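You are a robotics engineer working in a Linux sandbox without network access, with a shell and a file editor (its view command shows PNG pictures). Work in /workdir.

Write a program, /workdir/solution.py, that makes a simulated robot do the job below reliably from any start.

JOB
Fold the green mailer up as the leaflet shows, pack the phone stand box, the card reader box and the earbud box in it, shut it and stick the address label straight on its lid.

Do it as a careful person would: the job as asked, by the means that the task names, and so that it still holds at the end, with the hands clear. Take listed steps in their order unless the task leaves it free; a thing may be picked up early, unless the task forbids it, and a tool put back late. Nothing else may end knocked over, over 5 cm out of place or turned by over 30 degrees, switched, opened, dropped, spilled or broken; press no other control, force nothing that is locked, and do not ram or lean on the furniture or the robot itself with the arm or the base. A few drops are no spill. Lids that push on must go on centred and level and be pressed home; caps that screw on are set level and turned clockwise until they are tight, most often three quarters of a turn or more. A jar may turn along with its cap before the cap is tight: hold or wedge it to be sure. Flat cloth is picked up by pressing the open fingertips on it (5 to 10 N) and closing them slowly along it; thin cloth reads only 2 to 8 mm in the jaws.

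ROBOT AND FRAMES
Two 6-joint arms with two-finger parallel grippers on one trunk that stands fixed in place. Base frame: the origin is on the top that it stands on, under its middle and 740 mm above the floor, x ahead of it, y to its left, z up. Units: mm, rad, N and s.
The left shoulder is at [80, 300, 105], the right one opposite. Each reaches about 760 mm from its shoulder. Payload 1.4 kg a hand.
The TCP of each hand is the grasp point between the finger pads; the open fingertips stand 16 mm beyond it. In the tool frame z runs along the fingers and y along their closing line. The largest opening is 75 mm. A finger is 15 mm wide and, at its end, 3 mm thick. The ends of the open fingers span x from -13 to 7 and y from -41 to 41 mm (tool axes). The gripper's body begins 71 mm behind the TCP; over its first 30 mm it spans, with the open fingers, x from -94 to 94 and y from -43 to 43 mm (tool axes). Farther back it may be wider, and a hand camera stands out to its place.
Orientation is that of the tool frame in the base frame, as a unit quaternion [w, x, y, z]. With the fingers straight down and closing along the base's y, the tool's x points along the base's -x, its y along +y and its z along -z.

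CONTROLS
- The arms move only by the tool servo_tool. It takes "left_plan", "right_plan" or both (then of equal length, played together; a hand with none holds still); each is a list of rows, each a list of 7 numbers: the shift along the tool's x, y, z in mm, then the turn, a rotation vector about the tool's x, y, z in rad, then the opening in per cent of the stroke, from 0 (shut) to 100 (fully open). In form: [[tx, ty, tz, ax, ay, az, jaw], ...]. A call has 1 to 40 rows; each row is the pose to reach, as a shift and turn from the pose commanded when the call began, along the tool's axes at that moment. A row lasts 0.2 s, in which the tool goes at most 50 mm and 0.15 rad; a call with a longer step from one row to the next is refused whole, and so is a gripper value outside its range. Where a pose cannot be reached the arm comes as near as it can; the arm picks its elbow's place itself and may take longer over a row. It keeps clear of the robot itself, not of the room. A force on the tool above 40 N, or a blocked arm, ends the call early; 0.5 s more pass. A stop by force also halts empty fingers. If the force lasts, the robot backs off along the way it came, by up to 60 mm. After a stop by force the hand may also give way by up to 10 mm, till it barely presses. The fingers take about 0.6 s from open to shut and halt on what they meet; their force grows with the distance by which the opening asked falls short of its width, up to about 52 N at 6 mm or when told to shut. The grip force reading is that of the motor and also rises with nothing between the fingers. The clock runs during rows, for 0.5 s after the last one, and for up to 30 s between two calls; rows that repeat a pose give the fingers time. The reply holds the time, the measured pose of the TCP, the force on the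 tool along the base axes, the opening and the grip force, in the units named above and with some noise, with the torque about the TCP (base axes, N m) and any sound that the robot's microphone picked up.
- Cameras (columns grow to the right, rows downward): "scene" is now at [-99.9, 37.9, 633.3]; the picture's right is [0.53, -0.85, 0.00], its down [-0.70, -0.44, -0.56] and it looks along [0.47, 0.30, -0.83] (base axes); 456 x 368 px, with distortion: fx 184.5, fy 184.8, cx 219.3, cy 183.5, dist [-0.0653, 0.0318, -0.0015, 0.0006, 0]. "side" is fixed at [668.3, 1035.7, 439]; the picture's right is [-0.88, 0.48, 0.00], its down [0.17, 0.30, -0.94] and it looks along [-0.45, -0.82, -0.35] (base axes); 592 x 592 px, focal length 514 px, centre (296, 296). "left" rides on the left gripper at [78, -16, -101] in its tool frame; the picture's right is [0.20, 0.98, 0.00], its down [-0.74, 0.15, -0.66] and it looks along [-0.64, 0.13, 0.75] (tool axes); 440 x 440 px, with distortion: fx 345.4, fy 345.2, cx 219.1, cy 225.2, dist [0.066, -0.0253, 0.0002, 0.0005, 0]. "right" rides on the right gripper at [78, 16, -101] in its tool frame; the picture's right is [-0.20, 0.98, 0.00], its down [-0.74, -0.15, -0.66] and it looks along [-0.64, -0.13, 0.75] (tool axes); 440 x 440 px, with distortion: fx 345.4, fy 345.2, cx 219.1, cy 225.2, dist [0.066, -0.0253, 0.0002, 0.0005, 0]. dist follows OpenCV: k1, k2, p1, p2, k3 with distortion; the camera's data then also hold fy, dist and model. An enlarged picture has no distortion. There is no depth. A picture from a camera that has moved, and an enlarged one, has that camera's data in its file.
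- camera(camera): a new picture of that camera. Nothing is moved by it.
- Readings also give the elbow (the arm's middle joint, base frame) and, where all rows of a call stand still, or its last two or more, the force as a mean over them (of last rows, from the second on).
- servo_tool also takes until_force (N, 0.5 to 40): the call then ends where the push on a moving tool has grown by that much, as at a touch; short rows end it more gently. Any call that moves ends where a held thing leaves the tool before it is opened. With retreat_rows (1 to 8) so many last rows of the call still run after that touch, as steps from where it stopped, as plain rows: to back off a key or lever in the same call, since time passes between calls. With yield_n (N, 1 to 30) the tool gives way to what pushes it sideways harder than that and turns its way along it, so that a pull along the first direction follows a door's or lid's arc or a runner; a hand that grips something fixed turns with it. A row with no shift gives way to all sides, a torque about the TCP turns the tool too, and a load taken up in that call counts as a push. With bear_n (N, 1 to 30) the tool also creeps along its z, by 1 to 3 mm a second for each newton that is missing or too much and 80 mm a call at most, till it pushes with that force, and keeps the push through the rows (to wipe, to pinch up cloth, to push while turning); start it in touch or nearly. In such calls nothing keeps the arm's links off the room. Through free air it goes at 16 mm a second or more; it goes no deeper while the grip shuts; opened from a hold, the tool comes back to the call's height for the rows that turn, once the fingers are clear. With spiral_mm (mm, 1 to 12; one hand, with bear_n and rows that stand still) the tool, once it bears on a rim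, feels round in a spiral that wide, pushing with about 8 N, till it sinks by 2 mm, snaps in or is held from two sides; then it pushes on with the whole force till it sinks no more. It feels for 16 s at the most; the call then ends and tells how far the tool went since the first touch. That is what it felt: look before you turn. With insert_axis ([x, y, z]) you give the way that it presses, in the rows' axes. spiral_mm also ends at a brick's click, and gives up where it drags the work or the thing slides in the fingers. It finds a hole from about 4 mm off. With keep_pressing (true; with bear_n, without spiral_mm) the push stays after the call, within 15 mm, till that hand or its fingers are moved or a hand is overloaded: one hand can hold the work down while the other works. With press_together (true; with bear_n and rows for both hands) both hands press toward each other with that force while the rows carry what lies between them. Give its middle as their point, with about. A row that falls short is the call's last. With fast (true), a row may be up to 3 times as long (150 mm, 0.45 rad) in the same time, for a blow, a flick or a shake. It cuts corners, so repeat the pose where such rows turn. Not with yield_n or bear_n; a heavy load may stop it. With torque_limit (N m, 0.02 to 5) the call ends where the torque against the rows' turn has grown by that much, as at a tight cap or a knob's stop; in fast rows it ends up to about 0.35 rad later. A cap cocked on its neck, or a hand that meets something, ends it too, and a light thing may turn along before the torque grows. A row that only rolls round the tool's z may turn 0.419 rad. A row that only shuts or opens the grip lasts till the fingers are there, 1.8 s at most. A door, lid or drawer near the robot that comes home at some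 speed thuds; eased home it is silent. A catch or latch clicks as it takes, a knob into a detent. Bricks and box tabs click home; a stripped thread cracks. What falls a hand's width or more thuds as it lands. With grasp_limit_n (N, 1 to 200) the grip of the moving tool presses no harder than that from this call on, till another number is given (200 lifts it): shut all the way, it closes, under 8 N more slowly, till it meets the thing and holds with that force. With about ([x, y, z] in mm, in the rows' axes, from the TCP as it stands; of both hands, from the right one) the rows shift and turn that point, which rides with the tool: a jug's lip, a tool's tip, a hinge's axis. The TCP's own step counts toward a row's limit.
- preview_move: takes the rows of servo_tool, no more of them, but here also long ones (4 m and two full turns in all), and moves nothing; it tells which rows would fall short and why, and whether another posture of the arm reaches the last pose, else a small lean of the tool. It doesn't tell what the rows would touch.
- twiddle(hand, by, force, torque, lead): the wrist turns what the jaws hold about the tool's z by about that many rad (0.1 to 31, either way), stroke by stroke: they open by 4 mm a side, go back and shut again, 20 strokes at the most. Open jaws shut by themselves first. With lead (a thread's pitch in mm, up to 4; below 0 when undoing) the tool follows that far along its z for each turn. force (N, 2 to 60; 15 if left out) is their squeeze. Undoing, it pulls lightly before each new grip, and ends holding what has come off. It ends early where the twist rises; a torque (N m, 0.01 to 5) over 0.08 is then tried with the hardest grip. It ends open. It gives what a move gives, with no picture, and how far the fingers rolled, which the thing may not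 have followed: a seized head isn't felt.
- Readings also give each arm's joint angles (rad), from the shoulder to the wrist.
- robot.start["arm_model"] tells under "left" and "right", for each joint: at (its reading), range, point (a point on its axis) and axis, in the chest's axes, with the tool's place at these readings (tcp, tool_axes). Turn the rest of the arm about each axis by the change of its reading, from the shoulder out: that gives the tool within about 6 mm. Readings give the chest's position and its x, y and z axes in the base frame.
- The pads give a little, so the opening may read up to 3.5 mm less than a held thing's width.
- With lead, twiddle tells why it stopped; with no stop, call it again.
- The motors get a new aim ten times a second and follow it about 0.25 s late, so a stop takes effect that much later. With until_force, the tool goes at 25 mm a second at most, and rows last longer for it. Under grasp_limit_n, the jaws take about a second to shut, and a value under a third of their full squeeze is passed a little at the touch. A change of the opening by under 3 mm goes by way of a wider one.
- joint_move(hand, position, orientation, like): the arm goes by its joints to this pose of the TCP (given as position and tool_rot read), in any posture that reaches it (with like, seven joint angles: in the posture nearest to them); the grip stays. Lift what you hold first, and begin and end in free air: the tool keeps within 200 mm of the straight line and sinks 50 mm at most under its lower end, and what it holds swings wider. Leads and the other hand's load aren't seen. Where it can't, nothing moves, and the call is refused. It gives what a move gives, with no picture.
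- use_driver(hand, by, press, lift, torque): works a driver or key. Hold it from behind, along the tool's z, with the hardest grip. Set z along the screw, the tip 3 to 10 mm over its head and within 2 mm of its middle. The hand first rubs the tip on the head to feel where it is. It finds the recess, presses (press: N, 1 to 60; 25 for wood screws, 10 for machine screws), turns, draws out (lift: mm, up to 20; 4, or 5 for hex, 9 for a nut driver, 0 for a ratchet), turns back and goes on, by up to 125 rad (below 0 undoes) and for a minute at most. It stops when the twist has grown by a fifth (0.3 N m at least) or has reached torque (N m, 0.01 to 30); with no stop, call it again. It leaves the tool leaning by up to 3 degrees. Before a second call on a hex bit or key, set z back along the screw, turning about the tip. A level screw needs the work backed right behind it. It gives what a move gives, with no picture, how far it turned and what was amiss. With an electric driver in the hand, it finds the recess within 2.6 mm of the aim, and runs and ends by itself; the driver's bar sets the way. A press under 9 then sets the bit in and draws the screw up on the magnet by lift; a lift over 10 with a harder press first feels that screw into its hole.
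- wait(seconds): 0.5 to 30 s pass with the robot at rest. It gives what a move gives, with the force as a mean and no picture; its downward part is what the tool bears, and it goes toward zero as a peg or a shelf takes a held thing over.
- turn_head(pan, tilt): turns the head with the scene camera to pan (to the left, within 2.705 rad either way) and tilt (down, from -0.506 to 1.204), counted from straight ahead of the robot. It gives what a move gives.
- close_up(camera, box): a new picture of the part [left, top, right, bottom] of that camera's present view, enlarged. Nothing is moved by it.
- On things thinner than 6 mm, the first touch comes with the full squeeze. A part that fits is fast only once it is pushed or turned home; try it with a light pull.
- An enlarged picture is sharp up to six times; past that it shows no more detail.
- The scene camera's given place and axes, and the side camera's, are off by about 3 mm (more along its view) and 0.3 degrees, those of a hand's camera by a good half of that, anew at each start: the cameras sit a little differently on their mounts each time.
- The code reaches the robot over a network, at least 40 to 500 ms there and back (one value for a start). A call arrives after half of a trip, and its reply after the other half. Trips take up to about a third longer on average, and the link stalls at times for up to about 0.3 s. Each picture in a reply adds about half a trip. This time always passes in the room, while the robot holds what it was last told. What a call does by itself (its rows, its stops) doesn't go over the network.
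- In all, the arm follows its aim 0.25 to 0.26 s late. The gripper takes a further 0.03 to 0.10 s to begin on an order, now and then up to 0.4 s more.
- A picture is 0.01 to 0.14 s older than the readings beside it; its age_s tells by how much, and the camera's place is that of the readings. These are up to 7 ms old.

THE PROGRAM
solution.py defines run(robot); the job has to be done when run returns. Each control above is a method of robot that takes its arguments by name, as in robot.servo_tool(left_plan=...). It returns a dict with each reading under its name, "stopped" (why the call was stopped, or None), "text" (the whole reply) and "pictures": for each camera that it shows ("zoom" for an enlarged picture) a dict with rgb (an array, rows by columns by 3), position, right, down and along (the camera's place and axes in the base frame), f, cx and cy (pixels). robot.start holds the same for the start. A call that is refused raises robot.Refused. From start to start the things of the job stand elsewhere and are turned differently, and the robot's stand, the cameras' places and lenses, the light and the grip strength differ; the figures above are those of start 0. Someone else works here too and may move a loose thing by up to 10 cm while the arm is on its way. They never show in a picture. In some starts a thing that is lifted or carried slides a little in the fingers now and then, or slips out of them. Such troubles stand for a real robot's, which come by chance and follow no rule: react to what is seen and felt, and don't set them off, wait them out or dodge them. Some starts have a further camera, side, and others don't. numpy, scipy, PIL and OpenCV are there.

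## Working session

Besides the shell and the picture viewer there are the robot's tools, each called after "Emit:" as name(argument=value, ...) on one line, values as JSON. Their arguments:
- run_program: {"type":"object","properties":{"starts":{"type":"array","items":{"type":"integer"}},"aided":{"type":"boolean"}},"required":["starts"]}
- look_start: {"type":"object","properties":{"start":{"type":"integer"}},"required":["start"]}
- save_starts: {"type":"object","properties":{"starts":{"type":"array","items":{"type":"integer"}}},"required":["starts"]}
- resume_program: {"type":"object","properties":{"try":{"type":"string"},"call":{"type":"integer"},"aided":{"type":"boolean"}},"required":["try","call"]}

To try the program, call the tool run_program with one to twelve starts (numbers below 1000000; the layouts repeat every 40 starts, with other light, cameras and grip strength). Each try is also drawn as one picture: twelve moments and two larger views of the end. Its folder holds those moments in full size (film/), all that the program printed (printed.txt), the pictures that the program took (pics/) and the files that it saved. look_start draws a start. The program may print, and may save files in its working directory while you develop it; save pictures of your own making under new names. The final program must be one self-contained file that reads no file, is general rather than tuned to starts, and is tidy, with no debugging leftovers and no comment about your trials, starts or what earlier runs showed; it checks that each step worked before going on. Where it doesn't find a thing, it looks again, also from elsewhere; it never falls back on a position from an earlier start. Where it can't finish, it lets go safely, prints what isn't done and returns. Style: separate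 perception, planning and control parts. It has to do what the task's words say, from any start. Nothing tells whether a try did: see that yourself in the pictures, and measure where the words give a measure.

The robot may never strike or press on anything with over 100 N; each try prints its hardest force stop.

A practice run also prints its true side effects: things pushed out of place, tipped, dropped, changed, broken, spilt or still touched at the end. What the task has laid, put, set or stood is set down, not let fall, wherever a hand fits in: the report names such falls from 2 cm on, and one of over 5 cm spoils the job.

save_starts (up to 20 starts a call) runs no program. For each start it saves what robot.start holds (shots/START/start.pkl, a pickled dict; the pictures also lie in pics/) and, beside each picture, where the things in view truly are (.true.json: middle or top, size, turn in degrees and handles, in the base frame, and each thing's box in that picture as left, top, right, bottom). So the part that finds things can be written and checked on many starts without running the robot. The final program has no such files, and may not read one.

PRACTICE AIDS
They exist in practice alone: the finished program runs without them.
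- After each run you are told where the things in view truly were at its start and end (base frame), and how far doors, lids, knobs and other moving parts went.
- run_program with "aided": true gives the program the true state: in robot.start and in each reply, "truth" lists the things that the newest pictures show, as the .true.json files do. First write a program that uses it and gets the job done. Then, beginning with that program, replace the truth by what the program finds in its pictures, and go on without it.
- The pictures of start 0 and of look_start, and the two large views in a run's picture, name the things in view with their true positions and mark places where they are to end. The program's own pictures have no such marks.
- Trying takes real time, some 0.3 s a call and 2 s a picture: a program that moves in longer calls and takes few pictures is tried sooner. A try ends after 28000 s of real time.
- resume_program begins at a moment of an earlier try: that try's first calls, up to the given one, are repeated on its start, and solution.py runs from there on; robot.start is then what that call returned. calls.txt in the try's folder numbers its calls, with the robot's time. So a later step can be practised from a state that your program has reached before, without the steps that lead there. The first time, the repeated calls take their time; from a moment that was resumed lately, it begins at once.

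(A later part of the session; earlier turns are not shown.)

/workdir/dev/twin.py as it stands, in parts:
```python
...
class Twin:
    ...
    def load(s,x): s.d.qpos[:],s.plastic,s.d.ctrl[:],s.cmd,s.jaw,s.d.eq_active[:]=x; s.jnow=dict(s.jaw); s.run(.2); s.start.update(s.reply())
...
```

```bash
cd /workdir; cat dev/p5_moves.py; cat dev/lib.py
```

```text
# ----------------------------------------------------------------------------
# Planning, part 3: the folds as stations in the mailer's frame
# ----------------------------------------------------------------------------

SIDES = {"+": 1, "-": -1}
OVERFOLD = 151.0
BITE = 17.0  # how far from a free edge a panel is pushed
# Flaps that are first lifted by a pinch: their length, and the places along the crease where an edge can be had.
FLAPS = {"front": (65.0, (-75, -50, -25, 25, 50, 75)), "back": (63.0, (-118, 118)), "inner+": (65.5, (0,)), "inner-": (65.5, (0,))}


def rest_after(angle):
    """Where a crease comes to rest after it has been bent to an angle for a moment."""
    return 5 + max(angle - 17, 0) / 1.8


def outward(name):
    """The way from a flat panel's crease to its free edge."""
    return np.cross(EZ, PANELS[name].axis)


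def bearing_of(v):
    return np.degrees(np.arctan2(v[1], v[0]))


def face(name, angles, flat):
    """Where a flat place on a panel's outer face lies at these angles, and the way into the card there."""
    T = panel_poses(np.eye(4), angles)[name]
    return apply(T, (flat[0], flat[1], 0)), T[:3, 2]


def moved(poses, by):
    """The poses shifted by a vector, or each by its own."""
    poses = poses.copy()
    poses[:, :3, 3] += by
    return poses


def wall_at(angles, wall, angle):
    """The angles with a wall folded. Far over, the floor's corners bend its ears back."""
    back = -np.interp(angle, (118, 128, 149, 158), (0, 22, 45, 71))
    return {**angles, wall: angle, **{f"{wall} ear{tag}": min(back, angles.get(f"{wall} ear{tag}", 0)) for tag in SIDES}}


def side_at(angles, tag, outer, roll):
    """The angles with an outer wall raised and its inner wall rolled over by so much in all."""
    ears = {ear: max(angles.get(ear, 0), outer) for ear in ("front ear" + tag, "back ear" + tag)}
    return {**angles, **ears, "outer" + tag: outer, "top" + tag: roll / 2, "inner" + tag: roll / 2}


def poke(name, angles, flat, short=0.0, axes_=ANY_AXES, by_edge=False, **more):
    """A station at which the shut fingertips push on a panel's outer face, or stand short of it.

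    By a free edge, fingers that would not get under the panel push on that edge with their flank."""
    point, push = face(name, angles, flat)
    poses, fits = touching(axes_, point, push), axes_[:, :, 2] @ push > (-0.5 if push[2] > 0.4 else -0.2)
    if by_edge:
        edge, tip = face(name, angles, flat + BITE * outward(name)[:2])[0], tip_corners(0, 0)
        along, hinge = unit(edge - point), unit(np.cross(edge - point, push))
        flank = tip + (np.vstack([finger_points(0, side)[1] for side in (1, -1)]) - tip) * np.clip(edge[2] - 4, 6, BITE) / 21
        ahead = np.einsum("nij,ni->nj", axes_, np.cross(axes_[:, :, 2], hinge))
        low, high = (corners[(ahead @ corners.T).argmax(1)] for corners in (tip, flank))
        ridge = np.einsum("nij,nj->ni", axes_, low - high)
        slope = np.degrees(np.arctan2(-ridge @ push, -ridge @ along))
        on_edge = poses_at(axes_, edge, high)
        on_edge[:, :3, 3] += np.outer((point - on_edge[:, :3] @ [1, 0, TIP - 8, 1]) @ hinge, hinge)
        poses = np.where((slope > 0)[:, None, None], on_edge, poses)
        fits = (slope < 80) & (slope > -130) & (np.abs(axes_[:, :, 2] @ hinge) < 0.8)
        more.setdefault("grip", (name,))
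        push = unit(push - along * max(push[2] - 0.3, 0) * 1.6)
    away = unit(push * [1, 1, 0]) if push[2] > 0 and by_edge else push
    return Station(moved(poses, -short * away), 0.0, angles, touch=(name,), push=None if short else push,
                   spot=(1, 0, TIP), bias=np.where(fits, 0.0, np.inf), **more)


def pinch(name, angles, along, most):
    """Lifts a flat flap: one fingertip presses the card down by the crease, the other takes the edge round."""
    panel, u, length = PANELS[name], outward(name), FLAPS[name][0]
    opening, inner = length + 9.5, panel.pivot * [1, 1, 0] + along * panel.axis - 4.5 * u
    lean, flip = grid(np.radians(np.arange(-24, 25, 8)), (1, -1))
    upright = np.array([rot(u * a) @ axes(-EZ, y=u * f) for a, f in zip(lean, flip)])
    beside = "+" if inner[1] > 0 else "-"
    flaps = (name, panel.parent, "outer" + beside, "back ear" + beside, "wing" + beside)

    def at(roll, height, width, **more):
        turned = rot(panel.axis * np.radians(roll)) @ upright
        spots = np.c_[np.where(lean * flip > 0, -4, 6) * (lean != 0) + (lean == 0), -flip * width / 2, np.full(len(flip), TIP)]
        shape = {**angles, name: max(angles.get(name, 0), roll + 3)}
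        return Station(poses_at(turned, inner + height * EZ, spots), width, shape, touch=("table", *flaps), grip=(name,), **more)

    return [at(0, 60, opening, bias=12 * lean ** 2 + (55 - most) / 4, tag="above"), at(0, 14, opening, keep=True, tag="near"),
            at(-6, 8, opening, keep=True), at(0, CARD, opening, keep=True, tag="down")] + \
        [at(roll, CARD, length + 4, keep=True, tag="lift") for roll in np.linspace(0, most, 6)[1:]]


def slide_by_wall(angles, start, goal):
    """Takes the front wall between the fingers, upright, and slides the mailer over the table by it."""
    along, lean, flip = grid(np.arange(-75, 76, 25), np.radians(np.arange(-48, 49, 12)), (1, -1))
    turned = np.array([rot(EX * a) @ axes(-EZ, y=EX * f) for a, f in zip(lean, flip)])
    poses = poses_at(turned, np.c_[np.full(len(lean), HALF_X), along, np.full(len(lean), 24)], (0, 0, TIP))
    upright = {**angles, "front": 90}
    held = Station(poses, CARD, upright, grip=("front", "front ear+", "front ear-"))
    astride = moved(poses, 16 * EX)
    stations = [held.like(moved(astride, 60 * EZ), opening=FULL, angles=angles, keep=False, bias=3 * lean ** 2 + np.abs(along) / 100, tag="above"),
                held.like(astride, opening=FULL, angles=angles, tag="astride"), held.like(poses, tag="grip")]
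    distance, turn = gap(start, goal)
    count = 1 + int(max(distance / 50, turn / 0.2))
    stations += [held.like(poses, place=blend(start, goal, (i + 1) / count), tag="slide") for i in range(count)]
    return stations + [stations[i].like(stations[i].poses, place=goal, tag="off") for i in (1, 0)]


def push_by_edge(name, along, shapes):
    """Pushes a lifted flap through some shapes."""
    flat = (PANELS[name].pivot + along * PANELS[name].axis + (FLAPS[name][0] - BITE) * outward(name))[:2]
    near = poke(name, shapes[0], flat, short=12, by_edge=True, grip=(), tag="near")
    return drawn_back(near, 40) + [poke(name, shape, flat, by_edge=True) for shape in shapes]


def raise_front(angles, along):
    first = angles["front"]
    return push_by_edge("front", along, [wall_at(angles, "front", a) for a in np.linspace(first, OVERFOLD, 2 + int((OVERFOLD - first) / 16))])


def curl_side(angles, tag):
    first = np.array([angles.get("outer" + tag, 0), angles.get("top" + tag, 0) + angles.get("inner" + tag, 0)])
    shapes = [side_at(angles, tag, *each) for each in np.linspace(first, (82, max(90, first[1] + 45)), 9)]
    return push_by_edge("inner" + tag, 0, [angles] + shapes[1:])


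def drawn_back(station, by):
    """A station and, before it, the same tool poses drawn back along the fingers."""
    first = station.like(moved(station.poses, -by * station.poses[:, :3, 2]), bias=station.bias, keep=False, tag="above")
    return [first, station.like(station.poses, tag=station.tag)]


def fold_back(angles, tag):
    """Folds the lifted back wall over, reaching behind it from one side. The lid comes to lean on the other hand."""
    ear, contact, first = "back ear" + tag, (-112, 84 * SIDES[tag]), angles["back"]
    stations = drawn_back(poke("back", {**angles, ear: 30}, contact, short=4, grip=("back", ear), axes_=LOW_AXES, tag="near"), 60)
    for a in np.linspace(first, OVERFOLD, 2 + int((OVERFOLD - first) / 12)):
        shape = {**wall_at(angles, "back", a), "lid": min(angles.get("lid", 0), 97 - a)}
        if a < 110:
            shape[ear] = max(angles.get(ear, 0), np.interp(a, (60, 95, 110), (30, 25, 0)))
        stations.append(poke("back", shape, contact, axes_=LOW_AXES if a < 60 else ANY_AXES, grip=("back", ear) if a < 45 else ()))
    return stations


def fold_ear(angles, name, goal=140.0):
    flat = (93.5 * (1 if "front" in name else -1), 142 * SIDES[name[-1]])
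    first = angles.get(name, 0)
    stations = [poke(name, angles, flat, short=14, tag="near")]
    return stations + [poke(name, {**angles, name: a}, flat) for a in np.linspace(first, goal, 2 + int((goal - first) / 22))]


def roll_side(angles, tag, side):
    """One fingertip rolls the inner wall over and down while the other comes to back the outer wall."""
    name, s = "inner" + tag, SIDES[tag]
    lean, x = grid(np.radians(np.arange(-32, 33, 8)), (-14, 0, 14))
    walls = (name, "top" + tag, "outer" + tag, "front ear" + tag, "back ear" + tag)
    first = angles.get("outer" + tag, 0), angles.get("top" + tag, 0) + angles.get(name, 0)

    def at(outer, roll, tilt, short=0.0, **more):
        shape = side_at(angles, tag, outer, roll)
        tilt = np.radians(tilt)
        across = s * np.cos(tilt) * EY - np.sin(tilt) * EZ
        point, push = face(name, shape, (0, s * 222))
        back, back_push = face("outer" + tag, shape, (0, s * 150))
        opening = min(FULL, (back - point) @ back_push / (across @ back_push) + np.interp(roll, (60, 125, 180), (14, 3, 0)))
        turned = np.array([rot(across * s * a) @ axes(np.cross(across, s * EX), y=-side * across) for a in lean])
        corners = finger_points(opening, side)[0]
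        poses = touching(turned, point - short * push, push, opening, side)
        return Station(moved(poses, np.outer(x, EX)), opening, shape, touch=walls, grip=walls if roll > 115 else (),
                       push=None if short else push, spot=corners.mean(0), **more)

    stations = [at(*first, 55, short=16, bias=4 * lean ** 2 + np.abs(x) / 14, tag="near")]
    for share, tilt in ((0, 55), (0.33, 48), (0.67, 40), (1, 32)):
        stations.append(at(first[0] + (88 - first[0]) * share, first[1] + (100 - first[1]) * share, tilt, keep=True))
    stations += [at(90, roll, tilt, keep=True) for roll, tilt in ((118, 22), (135, 14), (150, 8), (165, 3))]
    stations.append(at(90, 180, 0, keep=True, tag="squeeze"))
    last = stations[-1]
    return stations + [last.like(last.poses, opening=26.0, tag="open"), last.like(moved(last.poses, 24 * EZ + 12 * EX), opening=26.0, tag="off")]


def transfer(angles, size, source, targets, height=90.0):
    """Takes a box across its width from one pose to one of some others, all in the mailer's frame."""
    turn, lean, target = grid(np.arange(4) if size[0] < 60 else (0, 2), np.radians(np.arange(-45, 46, 15)), np.arange(len(targets)))
    grips = poses_at(np.array([rot(EZ * t * np.pi / 2) @ rot(EY * a) @ axes(-EZ, y=EY) for t, a in zip(turn, lean)]),
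                     np.outer(4 + 6 * np.abs(lean), EZ), (1, 0, TIP))
    taken, put = source @ grips, np.array(targets)[target] @ grips
    wide, snug = min(size[1] + 22, FULL), size[1] + 9
    return [Station(moved(taken, 45 * EZ), wide, angles, bias=5 * lean ** 2 + target * 0.02, tag="above")] + [
        Station(poses, opening, angles, touch=("table",), keep=True, tag=tag) for poses, opening, tag in (
            (taken, wide, "take"), (moved(taken, height * EZ), size[1], "lifted"), (moved(put, height * EZ), size[1], "over"),
            (moved(put, 30 * EZ), size[1], "near"), (put, snug, "put"), (moved(put, 35 * EZ), snug, "off"))]


HOLD_AXES = all_axes((90, 77, 64, 51, 40))[::2]


def hold_floor(places, shapes):
    """Presses the floor down with the shut fingers at one of some places, the first being liked best."""
    poses = np.vstack([touching(HOLD_AXES, np.array([x, y, CARD]), -EZ) for x, y in places])
    bias = 3 * (1 + poses[:, 2, 2]) + np.repeat(np.arange(len(places)), len(HOLD_AXES)) * 0.5
    down = [Station(poses, 0.0, shape, touch=("floor", "table"), bias=bias if i == 0 else 0.0, keep=i > 0, tag="down") for i, shape in enumerate(shapes[::-1])]
    return down + [down[-1].like(moved(poses, 14 * EZ), tag="near")]


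class Plan:
    """Which hand works along which stations, and where the other holds the mailer."""

    def __init__(self, cost, hand, stations, holder=None):
        self.cost, self.hand, self.stations, self.holder = cost, hand, stations, holder


def other(hand):
    return HANDS[1 - HANDS.index(hand)]


def plan_move(room, variants, holds=None):
    """The best of some variants of a move, each a list of stations, with either hand; None if there is none.

    holds(stations) gives the stations of the hand that keeps the mailer still meanwhile."""
    found = []
    for hand in HANDS:
        for stations in variants():
            cost = room.chain(hand, stations)
            if np.isfinite(cost):
                found.append(Plan(cost, hand, stations))
    best = None
    for plan in sorted(found, key=lambda p: p.cost)[:5]:
        if best is not None and plan.cost > best.cost - 0.5:
            break
        if holds is not None:
            plan.holder = holds(plan.stations)
            plan.cost += 0.5 * room.chain(other(plan.hand), plan.holder, [room.sweep(plan.hand, plan.stations)])
        if plan.cost < (np.inf if best is None else best.cost):
            best = plan
    return best


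def shapes_of(stations):
    """A few of the shapes that the mailer goes through along some stations."""
    return [stations[i].angles for i in sorted({0, *np.linspace(len(stations) // 2, len(stations) - 1, 3).astype(int)})] + \
        [max((s.angles for s in stations), key=lambda angles: sum(angles.values()))]


def work_side(stations):
    """On which side of the mailer's middle line a move ends."""
    return 1 if apply(stations[-1].pose, (0, 0, TIP))[1] > 0 else -1


def plan_pinch(room, angles, name):
    for most in (55, 46, 38, 30):
        plan = plan_move(room, lambda: [pinch(name, angles, along, most) for along in FLAPS[name][1]])
        if plan:
            return plan
    return None


def plan_fold_back(room, angles):
    def holds(stations):
        s = work_side(stations)
        return hold_floor([(20, 20 * s), (20, -20 * s), (30, 20 * s), (30, -20 * s), (30, -55 * s)], shapes_of(stations))
    return plan_move(room, lambda: [fold_back(angles, tag) for tag in SIDES], holds)


def plan_front(room, angles):
    def holds(stations):
        s = work_side(stations)
        return hold_floor([(-18, 0), (-18, -35 * s), (-28, -35 * s), (-22, -70 * s)], shapes_of(stations))
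    return plan_move(room, lambda: [raise_front(angles, along) for along in (-40, 40)], holds)


def plan_ear(room, angles, name):
    s = SIDES[name[-1]]
    return plan_move(room, lambda: [fold_ear(angles, name)],
                     lambda stations: hold_floor([(0, 0), (0, -30 * s), (20, -30 * s), (0, -60 * s), (20, -60 * s)], shapes_of(stations)))


def plan_side(room, angles, tag, variants):
    s = SIDES[tag]
    return plan_move(room, variants, lambda stations: hold_floor([(0, 10 * s), (0, -20 * s), (15, -20 * s), (0, -45 * s), (15, -45 * s), (10, -70 * s)], shapes_of(stations)))


def plan_curl(room, angles, tag):
    return plan_side(room, angles, tag, lambda: [curl_side(angles, tag)])


def plan_roll(room, angles, tag):
    return plan_side(room, angles, tag, lambda: [roll_side(angles, tag, side) for side in (1, -1)])


def plan_slide(room, angles, goal):
    for share in (1, 0.7, 0.45, 0.25):
        plan = plan_move(room, lambda: [slide_by_wall(angles, room.place, blend(room.place, goal, share))])
        if plan:
            return plan
    return None


def plan_transfer(room, angles, name, targets):
    """Plans to put a box down at one of some poses in the base frame."""
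    box, back = room.things[name], inv(room.place)

    def variants():
        stations = transfer(angles, box.size, back @ box.pose, [back @ T for T in targets])
        stations[3].swing = np.inf
        return [stations]
    return plan_move(Room(room.kins, room.place, {n: s for n, s in room.things.items() if n != name}), variants)
import sys,os; os.environ['OPENBLAS_NUM_THREADS']='1'; sys.path.insert(0,'/workdir/dev')
for _f in ('p0_geom','p1_see','p2_arm','p4_plan','p5_moves','dbg'): exec(compile(open(f'/workdir/dev/{_f}.py').read(),_f,'exec'))
ST=pickle.load(open('/workdir/shots/23/start.pkl','rb'))
KINS={h:Kinematics(ST['arm_model'][h],np.array(ST['chest position'])) for h in HANDS}
def seq():
    a={}
    yield 'pf',lambda r:plan_pinch(r,a,'front')
    a={'front':53}
    yield 'pb',lambda r:plan_pinch(r,a,'back')
    a={'front':53,'back':22,'back ear+':8,'back ear-':8}
    yield 'back',lambda r:plan_fold_back(r,a)
    a={'front':53,'back':90,'lid':int(os.environ.get('LID',-25)),'back ear+':-27,'back ear-':-27}
    yield 'front',lambda r:plan_front(r,a)
    a.update({'front':90,'front ear+':-27,'front ear-':-27})
    for t in '+-':
        for w in('back','front'):
            yield w[0]+'e'+t,lambda r:plan_ear(r,a,w+' ear'+t)
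            a[w+' ear'+t]=86
    for t in '+-':
        yield 'pi'+t,lambda r:plan_pinch(r,a,'inner'+t)
        a['inner'+t]=22
        yield 'curl'+t,lambda r:plan_curl(r,a,t)
        a=side_at(a,t,46,44)
        yield 'roll'+t,lambda r:plan_roll(r,a,t)
        a=side_at(a,t,90,180)
def why(r,hand,stations,idx=None,balls=()):
    """per station: number IK-feasible, best clearance and its culprit"""
    alive=None; o=''
    for i,s in enumerate(stations):
        K=r.kins[hand]; T=r.place@s.poses; q=K.solve(T)[0]; ik=(K.slack(T)>0.04)&(np.abs(q[:,4]-np.pi/2)<1.35)
        C=arm_balls(K,q,s.opening); S=r.solids(s.angles); fr={'table':clearance(C,{},(),s.touch),'own':own_clearance(K,C)}
        for n in S: fr[n]=clearance(C+np.float32([0,0,1000]),{n:Solid(shift(EZ*1000)@S[n].pose,S[n].outline,S[n].low,S[n].high)},(),s.touch,s.grip)
        A=np.array(list(fr.values())); m=A.min(0)
        if not ik.any(): o+=f' [{i}:noIK]'; continue
        b=np.where(ik,m,-99).argmax(); o+=f' [{i}:{ik.sum()}/{(ik&(m>0)).sum()} {list(fr)[A[:,b].argmin()]} {m[b]:.0f}]'
    print(hand,o)
def bdr(T):
    z=T[:3,2]; b=bearing_of(z); d=np.degrees(np.arcsin(-z[2])); R0=tool_axes(b,d,0)[0]; return '(%.0f,%.0f,%.0f)'%(b,d,np.degrees(np.arctan2(T[:3,0]@R0[:,1],T[:3,0]@R0[:,0])))
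def culprits(r,hand,s,which,balls=()):
    K=r.kins[hand]; T=r.place@s.poses[which]; q,bey=K.solve(T); ik=(K.slack(T)>0.04)&(np.abs(q[:,4]-np.pi/2)<1.35)
    C=arm_balls(K,q,s.opening); S=r.solids(s.angles); up=np.float32([0,0,3000]); fr={'table/pole':clearance(C,{},(),s.touch),'own':own_clearance(K,C)}
    if len(balls): fr['other']=clearance(C+up,{},[b+[0,0,3000,0] for b in balls])
    for n in S: fr[n]=clearance(C+up,{n:Solid(shift(up)@S[n].pose,S[n].outline,S[n].low,S[n].high)},(),s.touch,s.grip)
    A=np.array(list(fr.values())); o={}
    for i in range(len(T)):
        if not ik[i]: k='reach' if bey[i]>-12 else 'J%d'%(np.minimum(q[i]-K.low-np.eye(6)[4]*.2,K.high-q[i]-np.eye(6)[4]*.2).argmin()+1); v=0
        else: k=list(fr)[A[:,i].argmin()]; v=A[:,i].min()
        if v>0: k='ok'
        n,b=o.get(k,(0,-999)); o[k]=(n+1,max(b,v))
    return ' '.join('%s:%d(%.0f)'%(k,*v) for k,v in o.items())
def stuck(r,hand,st,balls=()):
    i=r.stuck
    if i==0: return 'at 0: '+culprits(r,hand,st[0],np.flatnonzero(np.isfinite(st[0].bias)),balls)
    w=r.trail[-1][0]; nxt=w
    if not st[i].keep: nxt=np.flatnonzero(np.sqrt(np.maximum(3-st[i-1].poses[w,:3,:3].reshape(-1,9)@st[i].poses[:,:3,:3].reshape(-1,9).T,0)).min(0)<.42)
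    return 'at %d/%d (%d left: %s): '%(i,len(st),len(w),''.join(bdr(st[i-1].poses[k]) for k in w[:3]))+culprits(r,hand,st[i],nxt,balls)
def debug():
    old=Room.chain
    def chain(s,hand,stations,balls=(),**k):
        c=old(s,hand,stations,balls,**k)
        print('  ',hand,'holder' if len(balls) else 'actor','ok %.1f %s->%s'%(c,bdr(stations[0].pose),bdr(stations[-1].pose)) if np.isfinite(c) else stuck(s,hand,stations,balls))
        return c
    Room.chain=chain
if os.environ.get('DBG'): debug()
```

```bash
cd /workdir; ls runs | tail -8; ls runs/036_start23 runs/036_start23/pics | head -60; cat dev/mont.py dev/m.sh; cat dev/t6.py | head -45
```

```text
029_start23
030_start23
031_start23
032_start23
033_start23
034_start23
035_start23
036_start23
runs/036_start23:
calls.txt
film
film.png
pics
printed.txt
s01_.png
s02_earbud_box.png
s03_.png
s04_phone_stand_box.png
s05_.png
s06_pf.png
s07_slide.png
solution.py

runs/036_start23/pics:
000_left.json
000_left.png
000_right.json
000_right.png
000_scene.json
000_scene.png
000_side.json
000_side.png
001_zoom.json
001_zoom.png
003_right.json
003_right.png
019_zoom.json
019_zoom.png
020_zoom.json
020_zoom.png
022_right.json
022_right.png
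040_zoom.json
040_zoom.png
041_zoom.json
041_zoom.png
042_zoom.json
042_zoom.png
056_zoom.json
056_zoom.png
066_zoom.json
066_zoom.png
import sys,cv2,numpy as np,glob
# usage: mont.py cols size files...
cols=int(sys.argv[1]); S=int(sys.argv[2]); fs=sys.argv[3:]
ims=[]
for f in fs:
    im=cv2.imread(f); h,w=im.shape[:2]; k=S/max(h,w)
    im=cv2.resize(im,(int(w*k),int(h*k)),interpolation=cv2.INTER_AREA if k<1 else cv2.INTER_CUBIC)
    cv2.putText(im,f.split('/')[-1][:-4],(3,14),0,0.5,(0,255,255),1); ims.append(im)
H=max(i.shape[0] for i in ims); W=max(i.shape[1] for i in ims)
out=np.zeros((H*((len(ims)+cols-1)//cols),W*min(cols,len(ims)),3),np.uint8)
for i,im in enumerate(ims): out[i//cols*H:i//cols*H+im.shape[0],i%cols*W:i%cols*W+im.shape[1]]=im
cv2.imwrite('/workdir/m.png',out)
# m.sh cols size glob  (newest run)
R=$(ls -d /workdir/runs/* | tail -1); python3 /workdir/dev/mont.py $1 $2 $R/${3:-s[0-9]*.png}
for f in ('p0_geom','p1_see','p2_arm','dbg'): exec(open(f'/workdir/dev/{f}.py').read())
L,TR,am=pickle.load(open('/workdir/runs/012_start23/sysid.pkl','rb'))
def meas(r,h):
    w,x,y,z=r[h+'_tool_rot']; return pose(Rotation.from_quat([x,y,z,w]).as_matrix(),r[h+'_position'])
RES={};CAL={};ims=[]
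for h in HANDS:
    K=Kinematics(am[h],np.array([0,0,105.])); D=[];k=0;qp=None;Ms=[]
    for i,(hh,cmd,r,p,kind) in enumerate(L):
        if kind!='small': k+=1; M=true_place(TR[k])
        if hh!=h: continue
        q=np.array(r[h+'_joint angles'])[JOINTS]; T=meas(r,h)
        dq=q-qp if qp is not None else q*0; qp=q
        if p is None: continue
        if not Ms or np.linalg.norm(Ms[-1][:2,3]-M[:2,3])>1.5: Ms.append(M)
        v=View(p); mount=inv(T)@v.pose; v.block_own_hand(mount,75)
        D.append((v,q,K.gravity(q),np.clip(dq/0.01,-1,1),len(Ms)-1,mount))
    mount=D[0][5].copy(); mount[:3,3]=np.mean([d[5][:3,3] for d in D],0); mount[:3,:3]=Rotation.from_matrix([d[5][:3,:3] for d in D]).mean().as_matrix()
    flat=panel_poses(np.eye(4),{}); views=[d[0] for d in D]
    sig=np.r_[K.SPREAD,[.5,.5,.004]*len(Ms)]
    def cams(x): return [inv(Ms[m]@flat_pose(*x[30+3*m:33+3*m]))@K.forward(q+K.departure(q,d,x,g))@mount@pose(rot(x[27:30]),x[24:27]) for v,q,g,d,m,_ in D]
    x,cov,sc=fit_edges(views,lambda x:(cams(x),flat),sig,reaches=(20,14,9,6,4,3,2.5,2))
    print(h,sum(a for a,b in sc.values()),sum(b for a,b in sc.values()),np.degrees(x[:24]),x[24:27]); CAL[h]=x[:30].tolist()
    R=[]
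    for v,cam in zip(views,cams(x)):
        tip=apply(cam@inv(mount),[0,0,17])
        try: y,cv_,_=fit_edges([v],lambda y:([shift(y[:3])@turn_about(tip,y[3:])@cam],flat),[1,1,1,.004,.004,.004],reaches=(4,2.5,2)); R.append(y)
        except Exception: continue
        cam=shift(y[:3])@turn_about(tip,y[3:])@cam
        names,fl,uv,nm,scl,_=match_edges(v,cam,flat,3.5)
        for n,f,u,nn,s in zip(names,fl,uv,nm,scl):
            if s>0.8: continue
            j=np.argmin(np.linalg.norm(CUT_PLACE[:,:2]-f[:2],axis=1)); N=CUT_NORMAL[j]
            g=(v.project(f+N,cam)-v.project(f,cam))@nn; d=(u-v.project(f,cam))@nn/g
            sgn=np.sign(f[1]) or 1
            RES.setdefault((n.rstrip('+-'),round(N[0],2)+0.,round(N[1]*sgn,2)+0.,(np.sign(f[0]) if n=='floor' and abs(N[0])>.5 else 0)),[]).append((d,f[0],abs(f[1])))
    print(np.std(R,0)[:3]); im=draw(v,cam,flat); im[v.blocked>0,0]+=60; ims.append(im)
for k in sorted(RES):
    a=np.array(RES[k])
    if len(a)>7: print(k[0],'n(%.2f %.2f) at(%.0f %.0f) %.2f sd%.1f #%d'%(k[1],k[2],a[:,1].mean(),a[:,2].mean(),np.median(a[:,0]),a[:,0].std(),len(a)))
json.dump(CAL,open('/workdir/dev/cal23.json','w')); montage(ims,2)
```

```bash
cd /workdir; R=runs/036_start23; python3 dev/mont.py 3 440 $R/pics/003_right.png $R/pics/022_right.png shots/23/pics/000_scene.png $R/pics/000_left.png $R/pics/066_zoom.png shots/23/pics/000_side.png
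```

```text
(no output)
```

View /workdir/m.png

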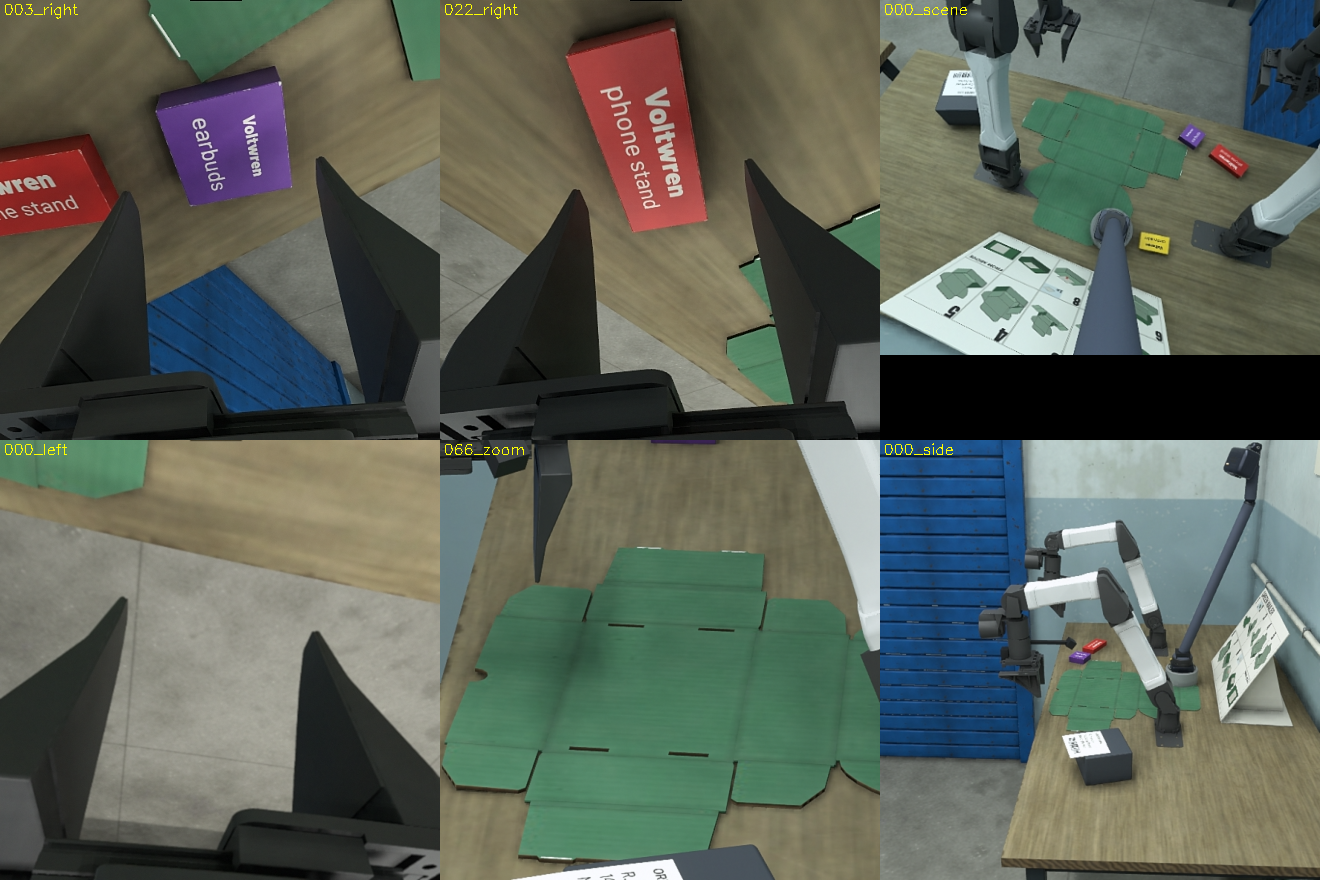

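```bash
cd /workdir; cat runs/036_start23/pics/066_zoom.json; echo; cat runs/036_start23/pics/000_side.json; echo; grep -n "turn_head\|close_up" runs/*/calls.txt | head -5; python3 - <<'E'
import pickle,json,glob,numpy as np,cv2
for s in (1,4,7,13,23,26,31):
    st=pickle.load(open(f'shots/{s}/start.pkl','rb')); im=st['pictures']['scene']['rgb'].astype(float)
    T=json.load(open(f'shots/{s}/pics/000_scene.true.json'))['things']
    o=''
    for t in T:
        if t['name'] in('phone stand box','card reader box','earbud box','label feeder','green mailer front wall') or 'label' in t['name']:
            b=[v for k,v in t.items() if 'box' in k or 'pic' in k][0]
            b=list(b.values())[0] if isinstance(b,dict) else b
            l,tp,r,bt=[int(v) for v in b]; c=im[max(tp,0):bt+1,max(l,0):r+1].reshape(-1,3)
            sat=c.max(1)-c.min(1); c=c[np.argsort(-sat)[:max(3,len(c)//4)]]
            o+=' %s %s'%(t['name'][:7],np.median(c,0).astype(int))
    print(s,o)
print([t for t in T if 'label' in t['name']])
E
```

```text
{"position": [187.0, 1729.8, 796.0], "right": [-0.9991, -0.0417, 0.0], "down": [-0.0162, 0.3878, -0.9216], "along": [0.0385, -0.9208, -0.3881], "f": 3592.9, "cx": 313.7, "cy": 141.4, "age_s": 0.058}
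{"position": [187.0, 1729.8, 796.0], "right": [-0.9991, -0.0417, 0.0], "down": [-0.0162, 0.3878, -0.9216], "along": [0.0385, -0.9208, -0.3881], "f": 813.3, "cx": 296.0, "cy": 296.0, "age_s": 0.039}
runs/004_start0/calls.txt:1:1 0.3 s close_up
runs/004_start0/calls.txt:2:2 0.7 s close_up
runs/004_start0/calls.txt:3:3 1.2 s close_up
runs/004_start0/calls.txt:4:4 1.6 s close_up
runs/004_start0/calls.txt:5:5 2.1 s close_up
1  phone s [158  65  64] card re [182 172  69] earbud  [100  82 148] address [110 113  94] green m [ 60 107  85]
4  phone s [159  52  51] card re [185 174  43] earbud  [ 90  65 146] address [ 75  89 102] green m [ 68 121  99] label f [ 75  89 102]
7  phone s [183  92  91] card re [212 195  67] earbud  [123  99 171] address [134 134 108] green m [ 70 120  94]Traceback (most recent call last):
  File "<stdin>", line 8, in <module>
IndexError: list index out of range
```

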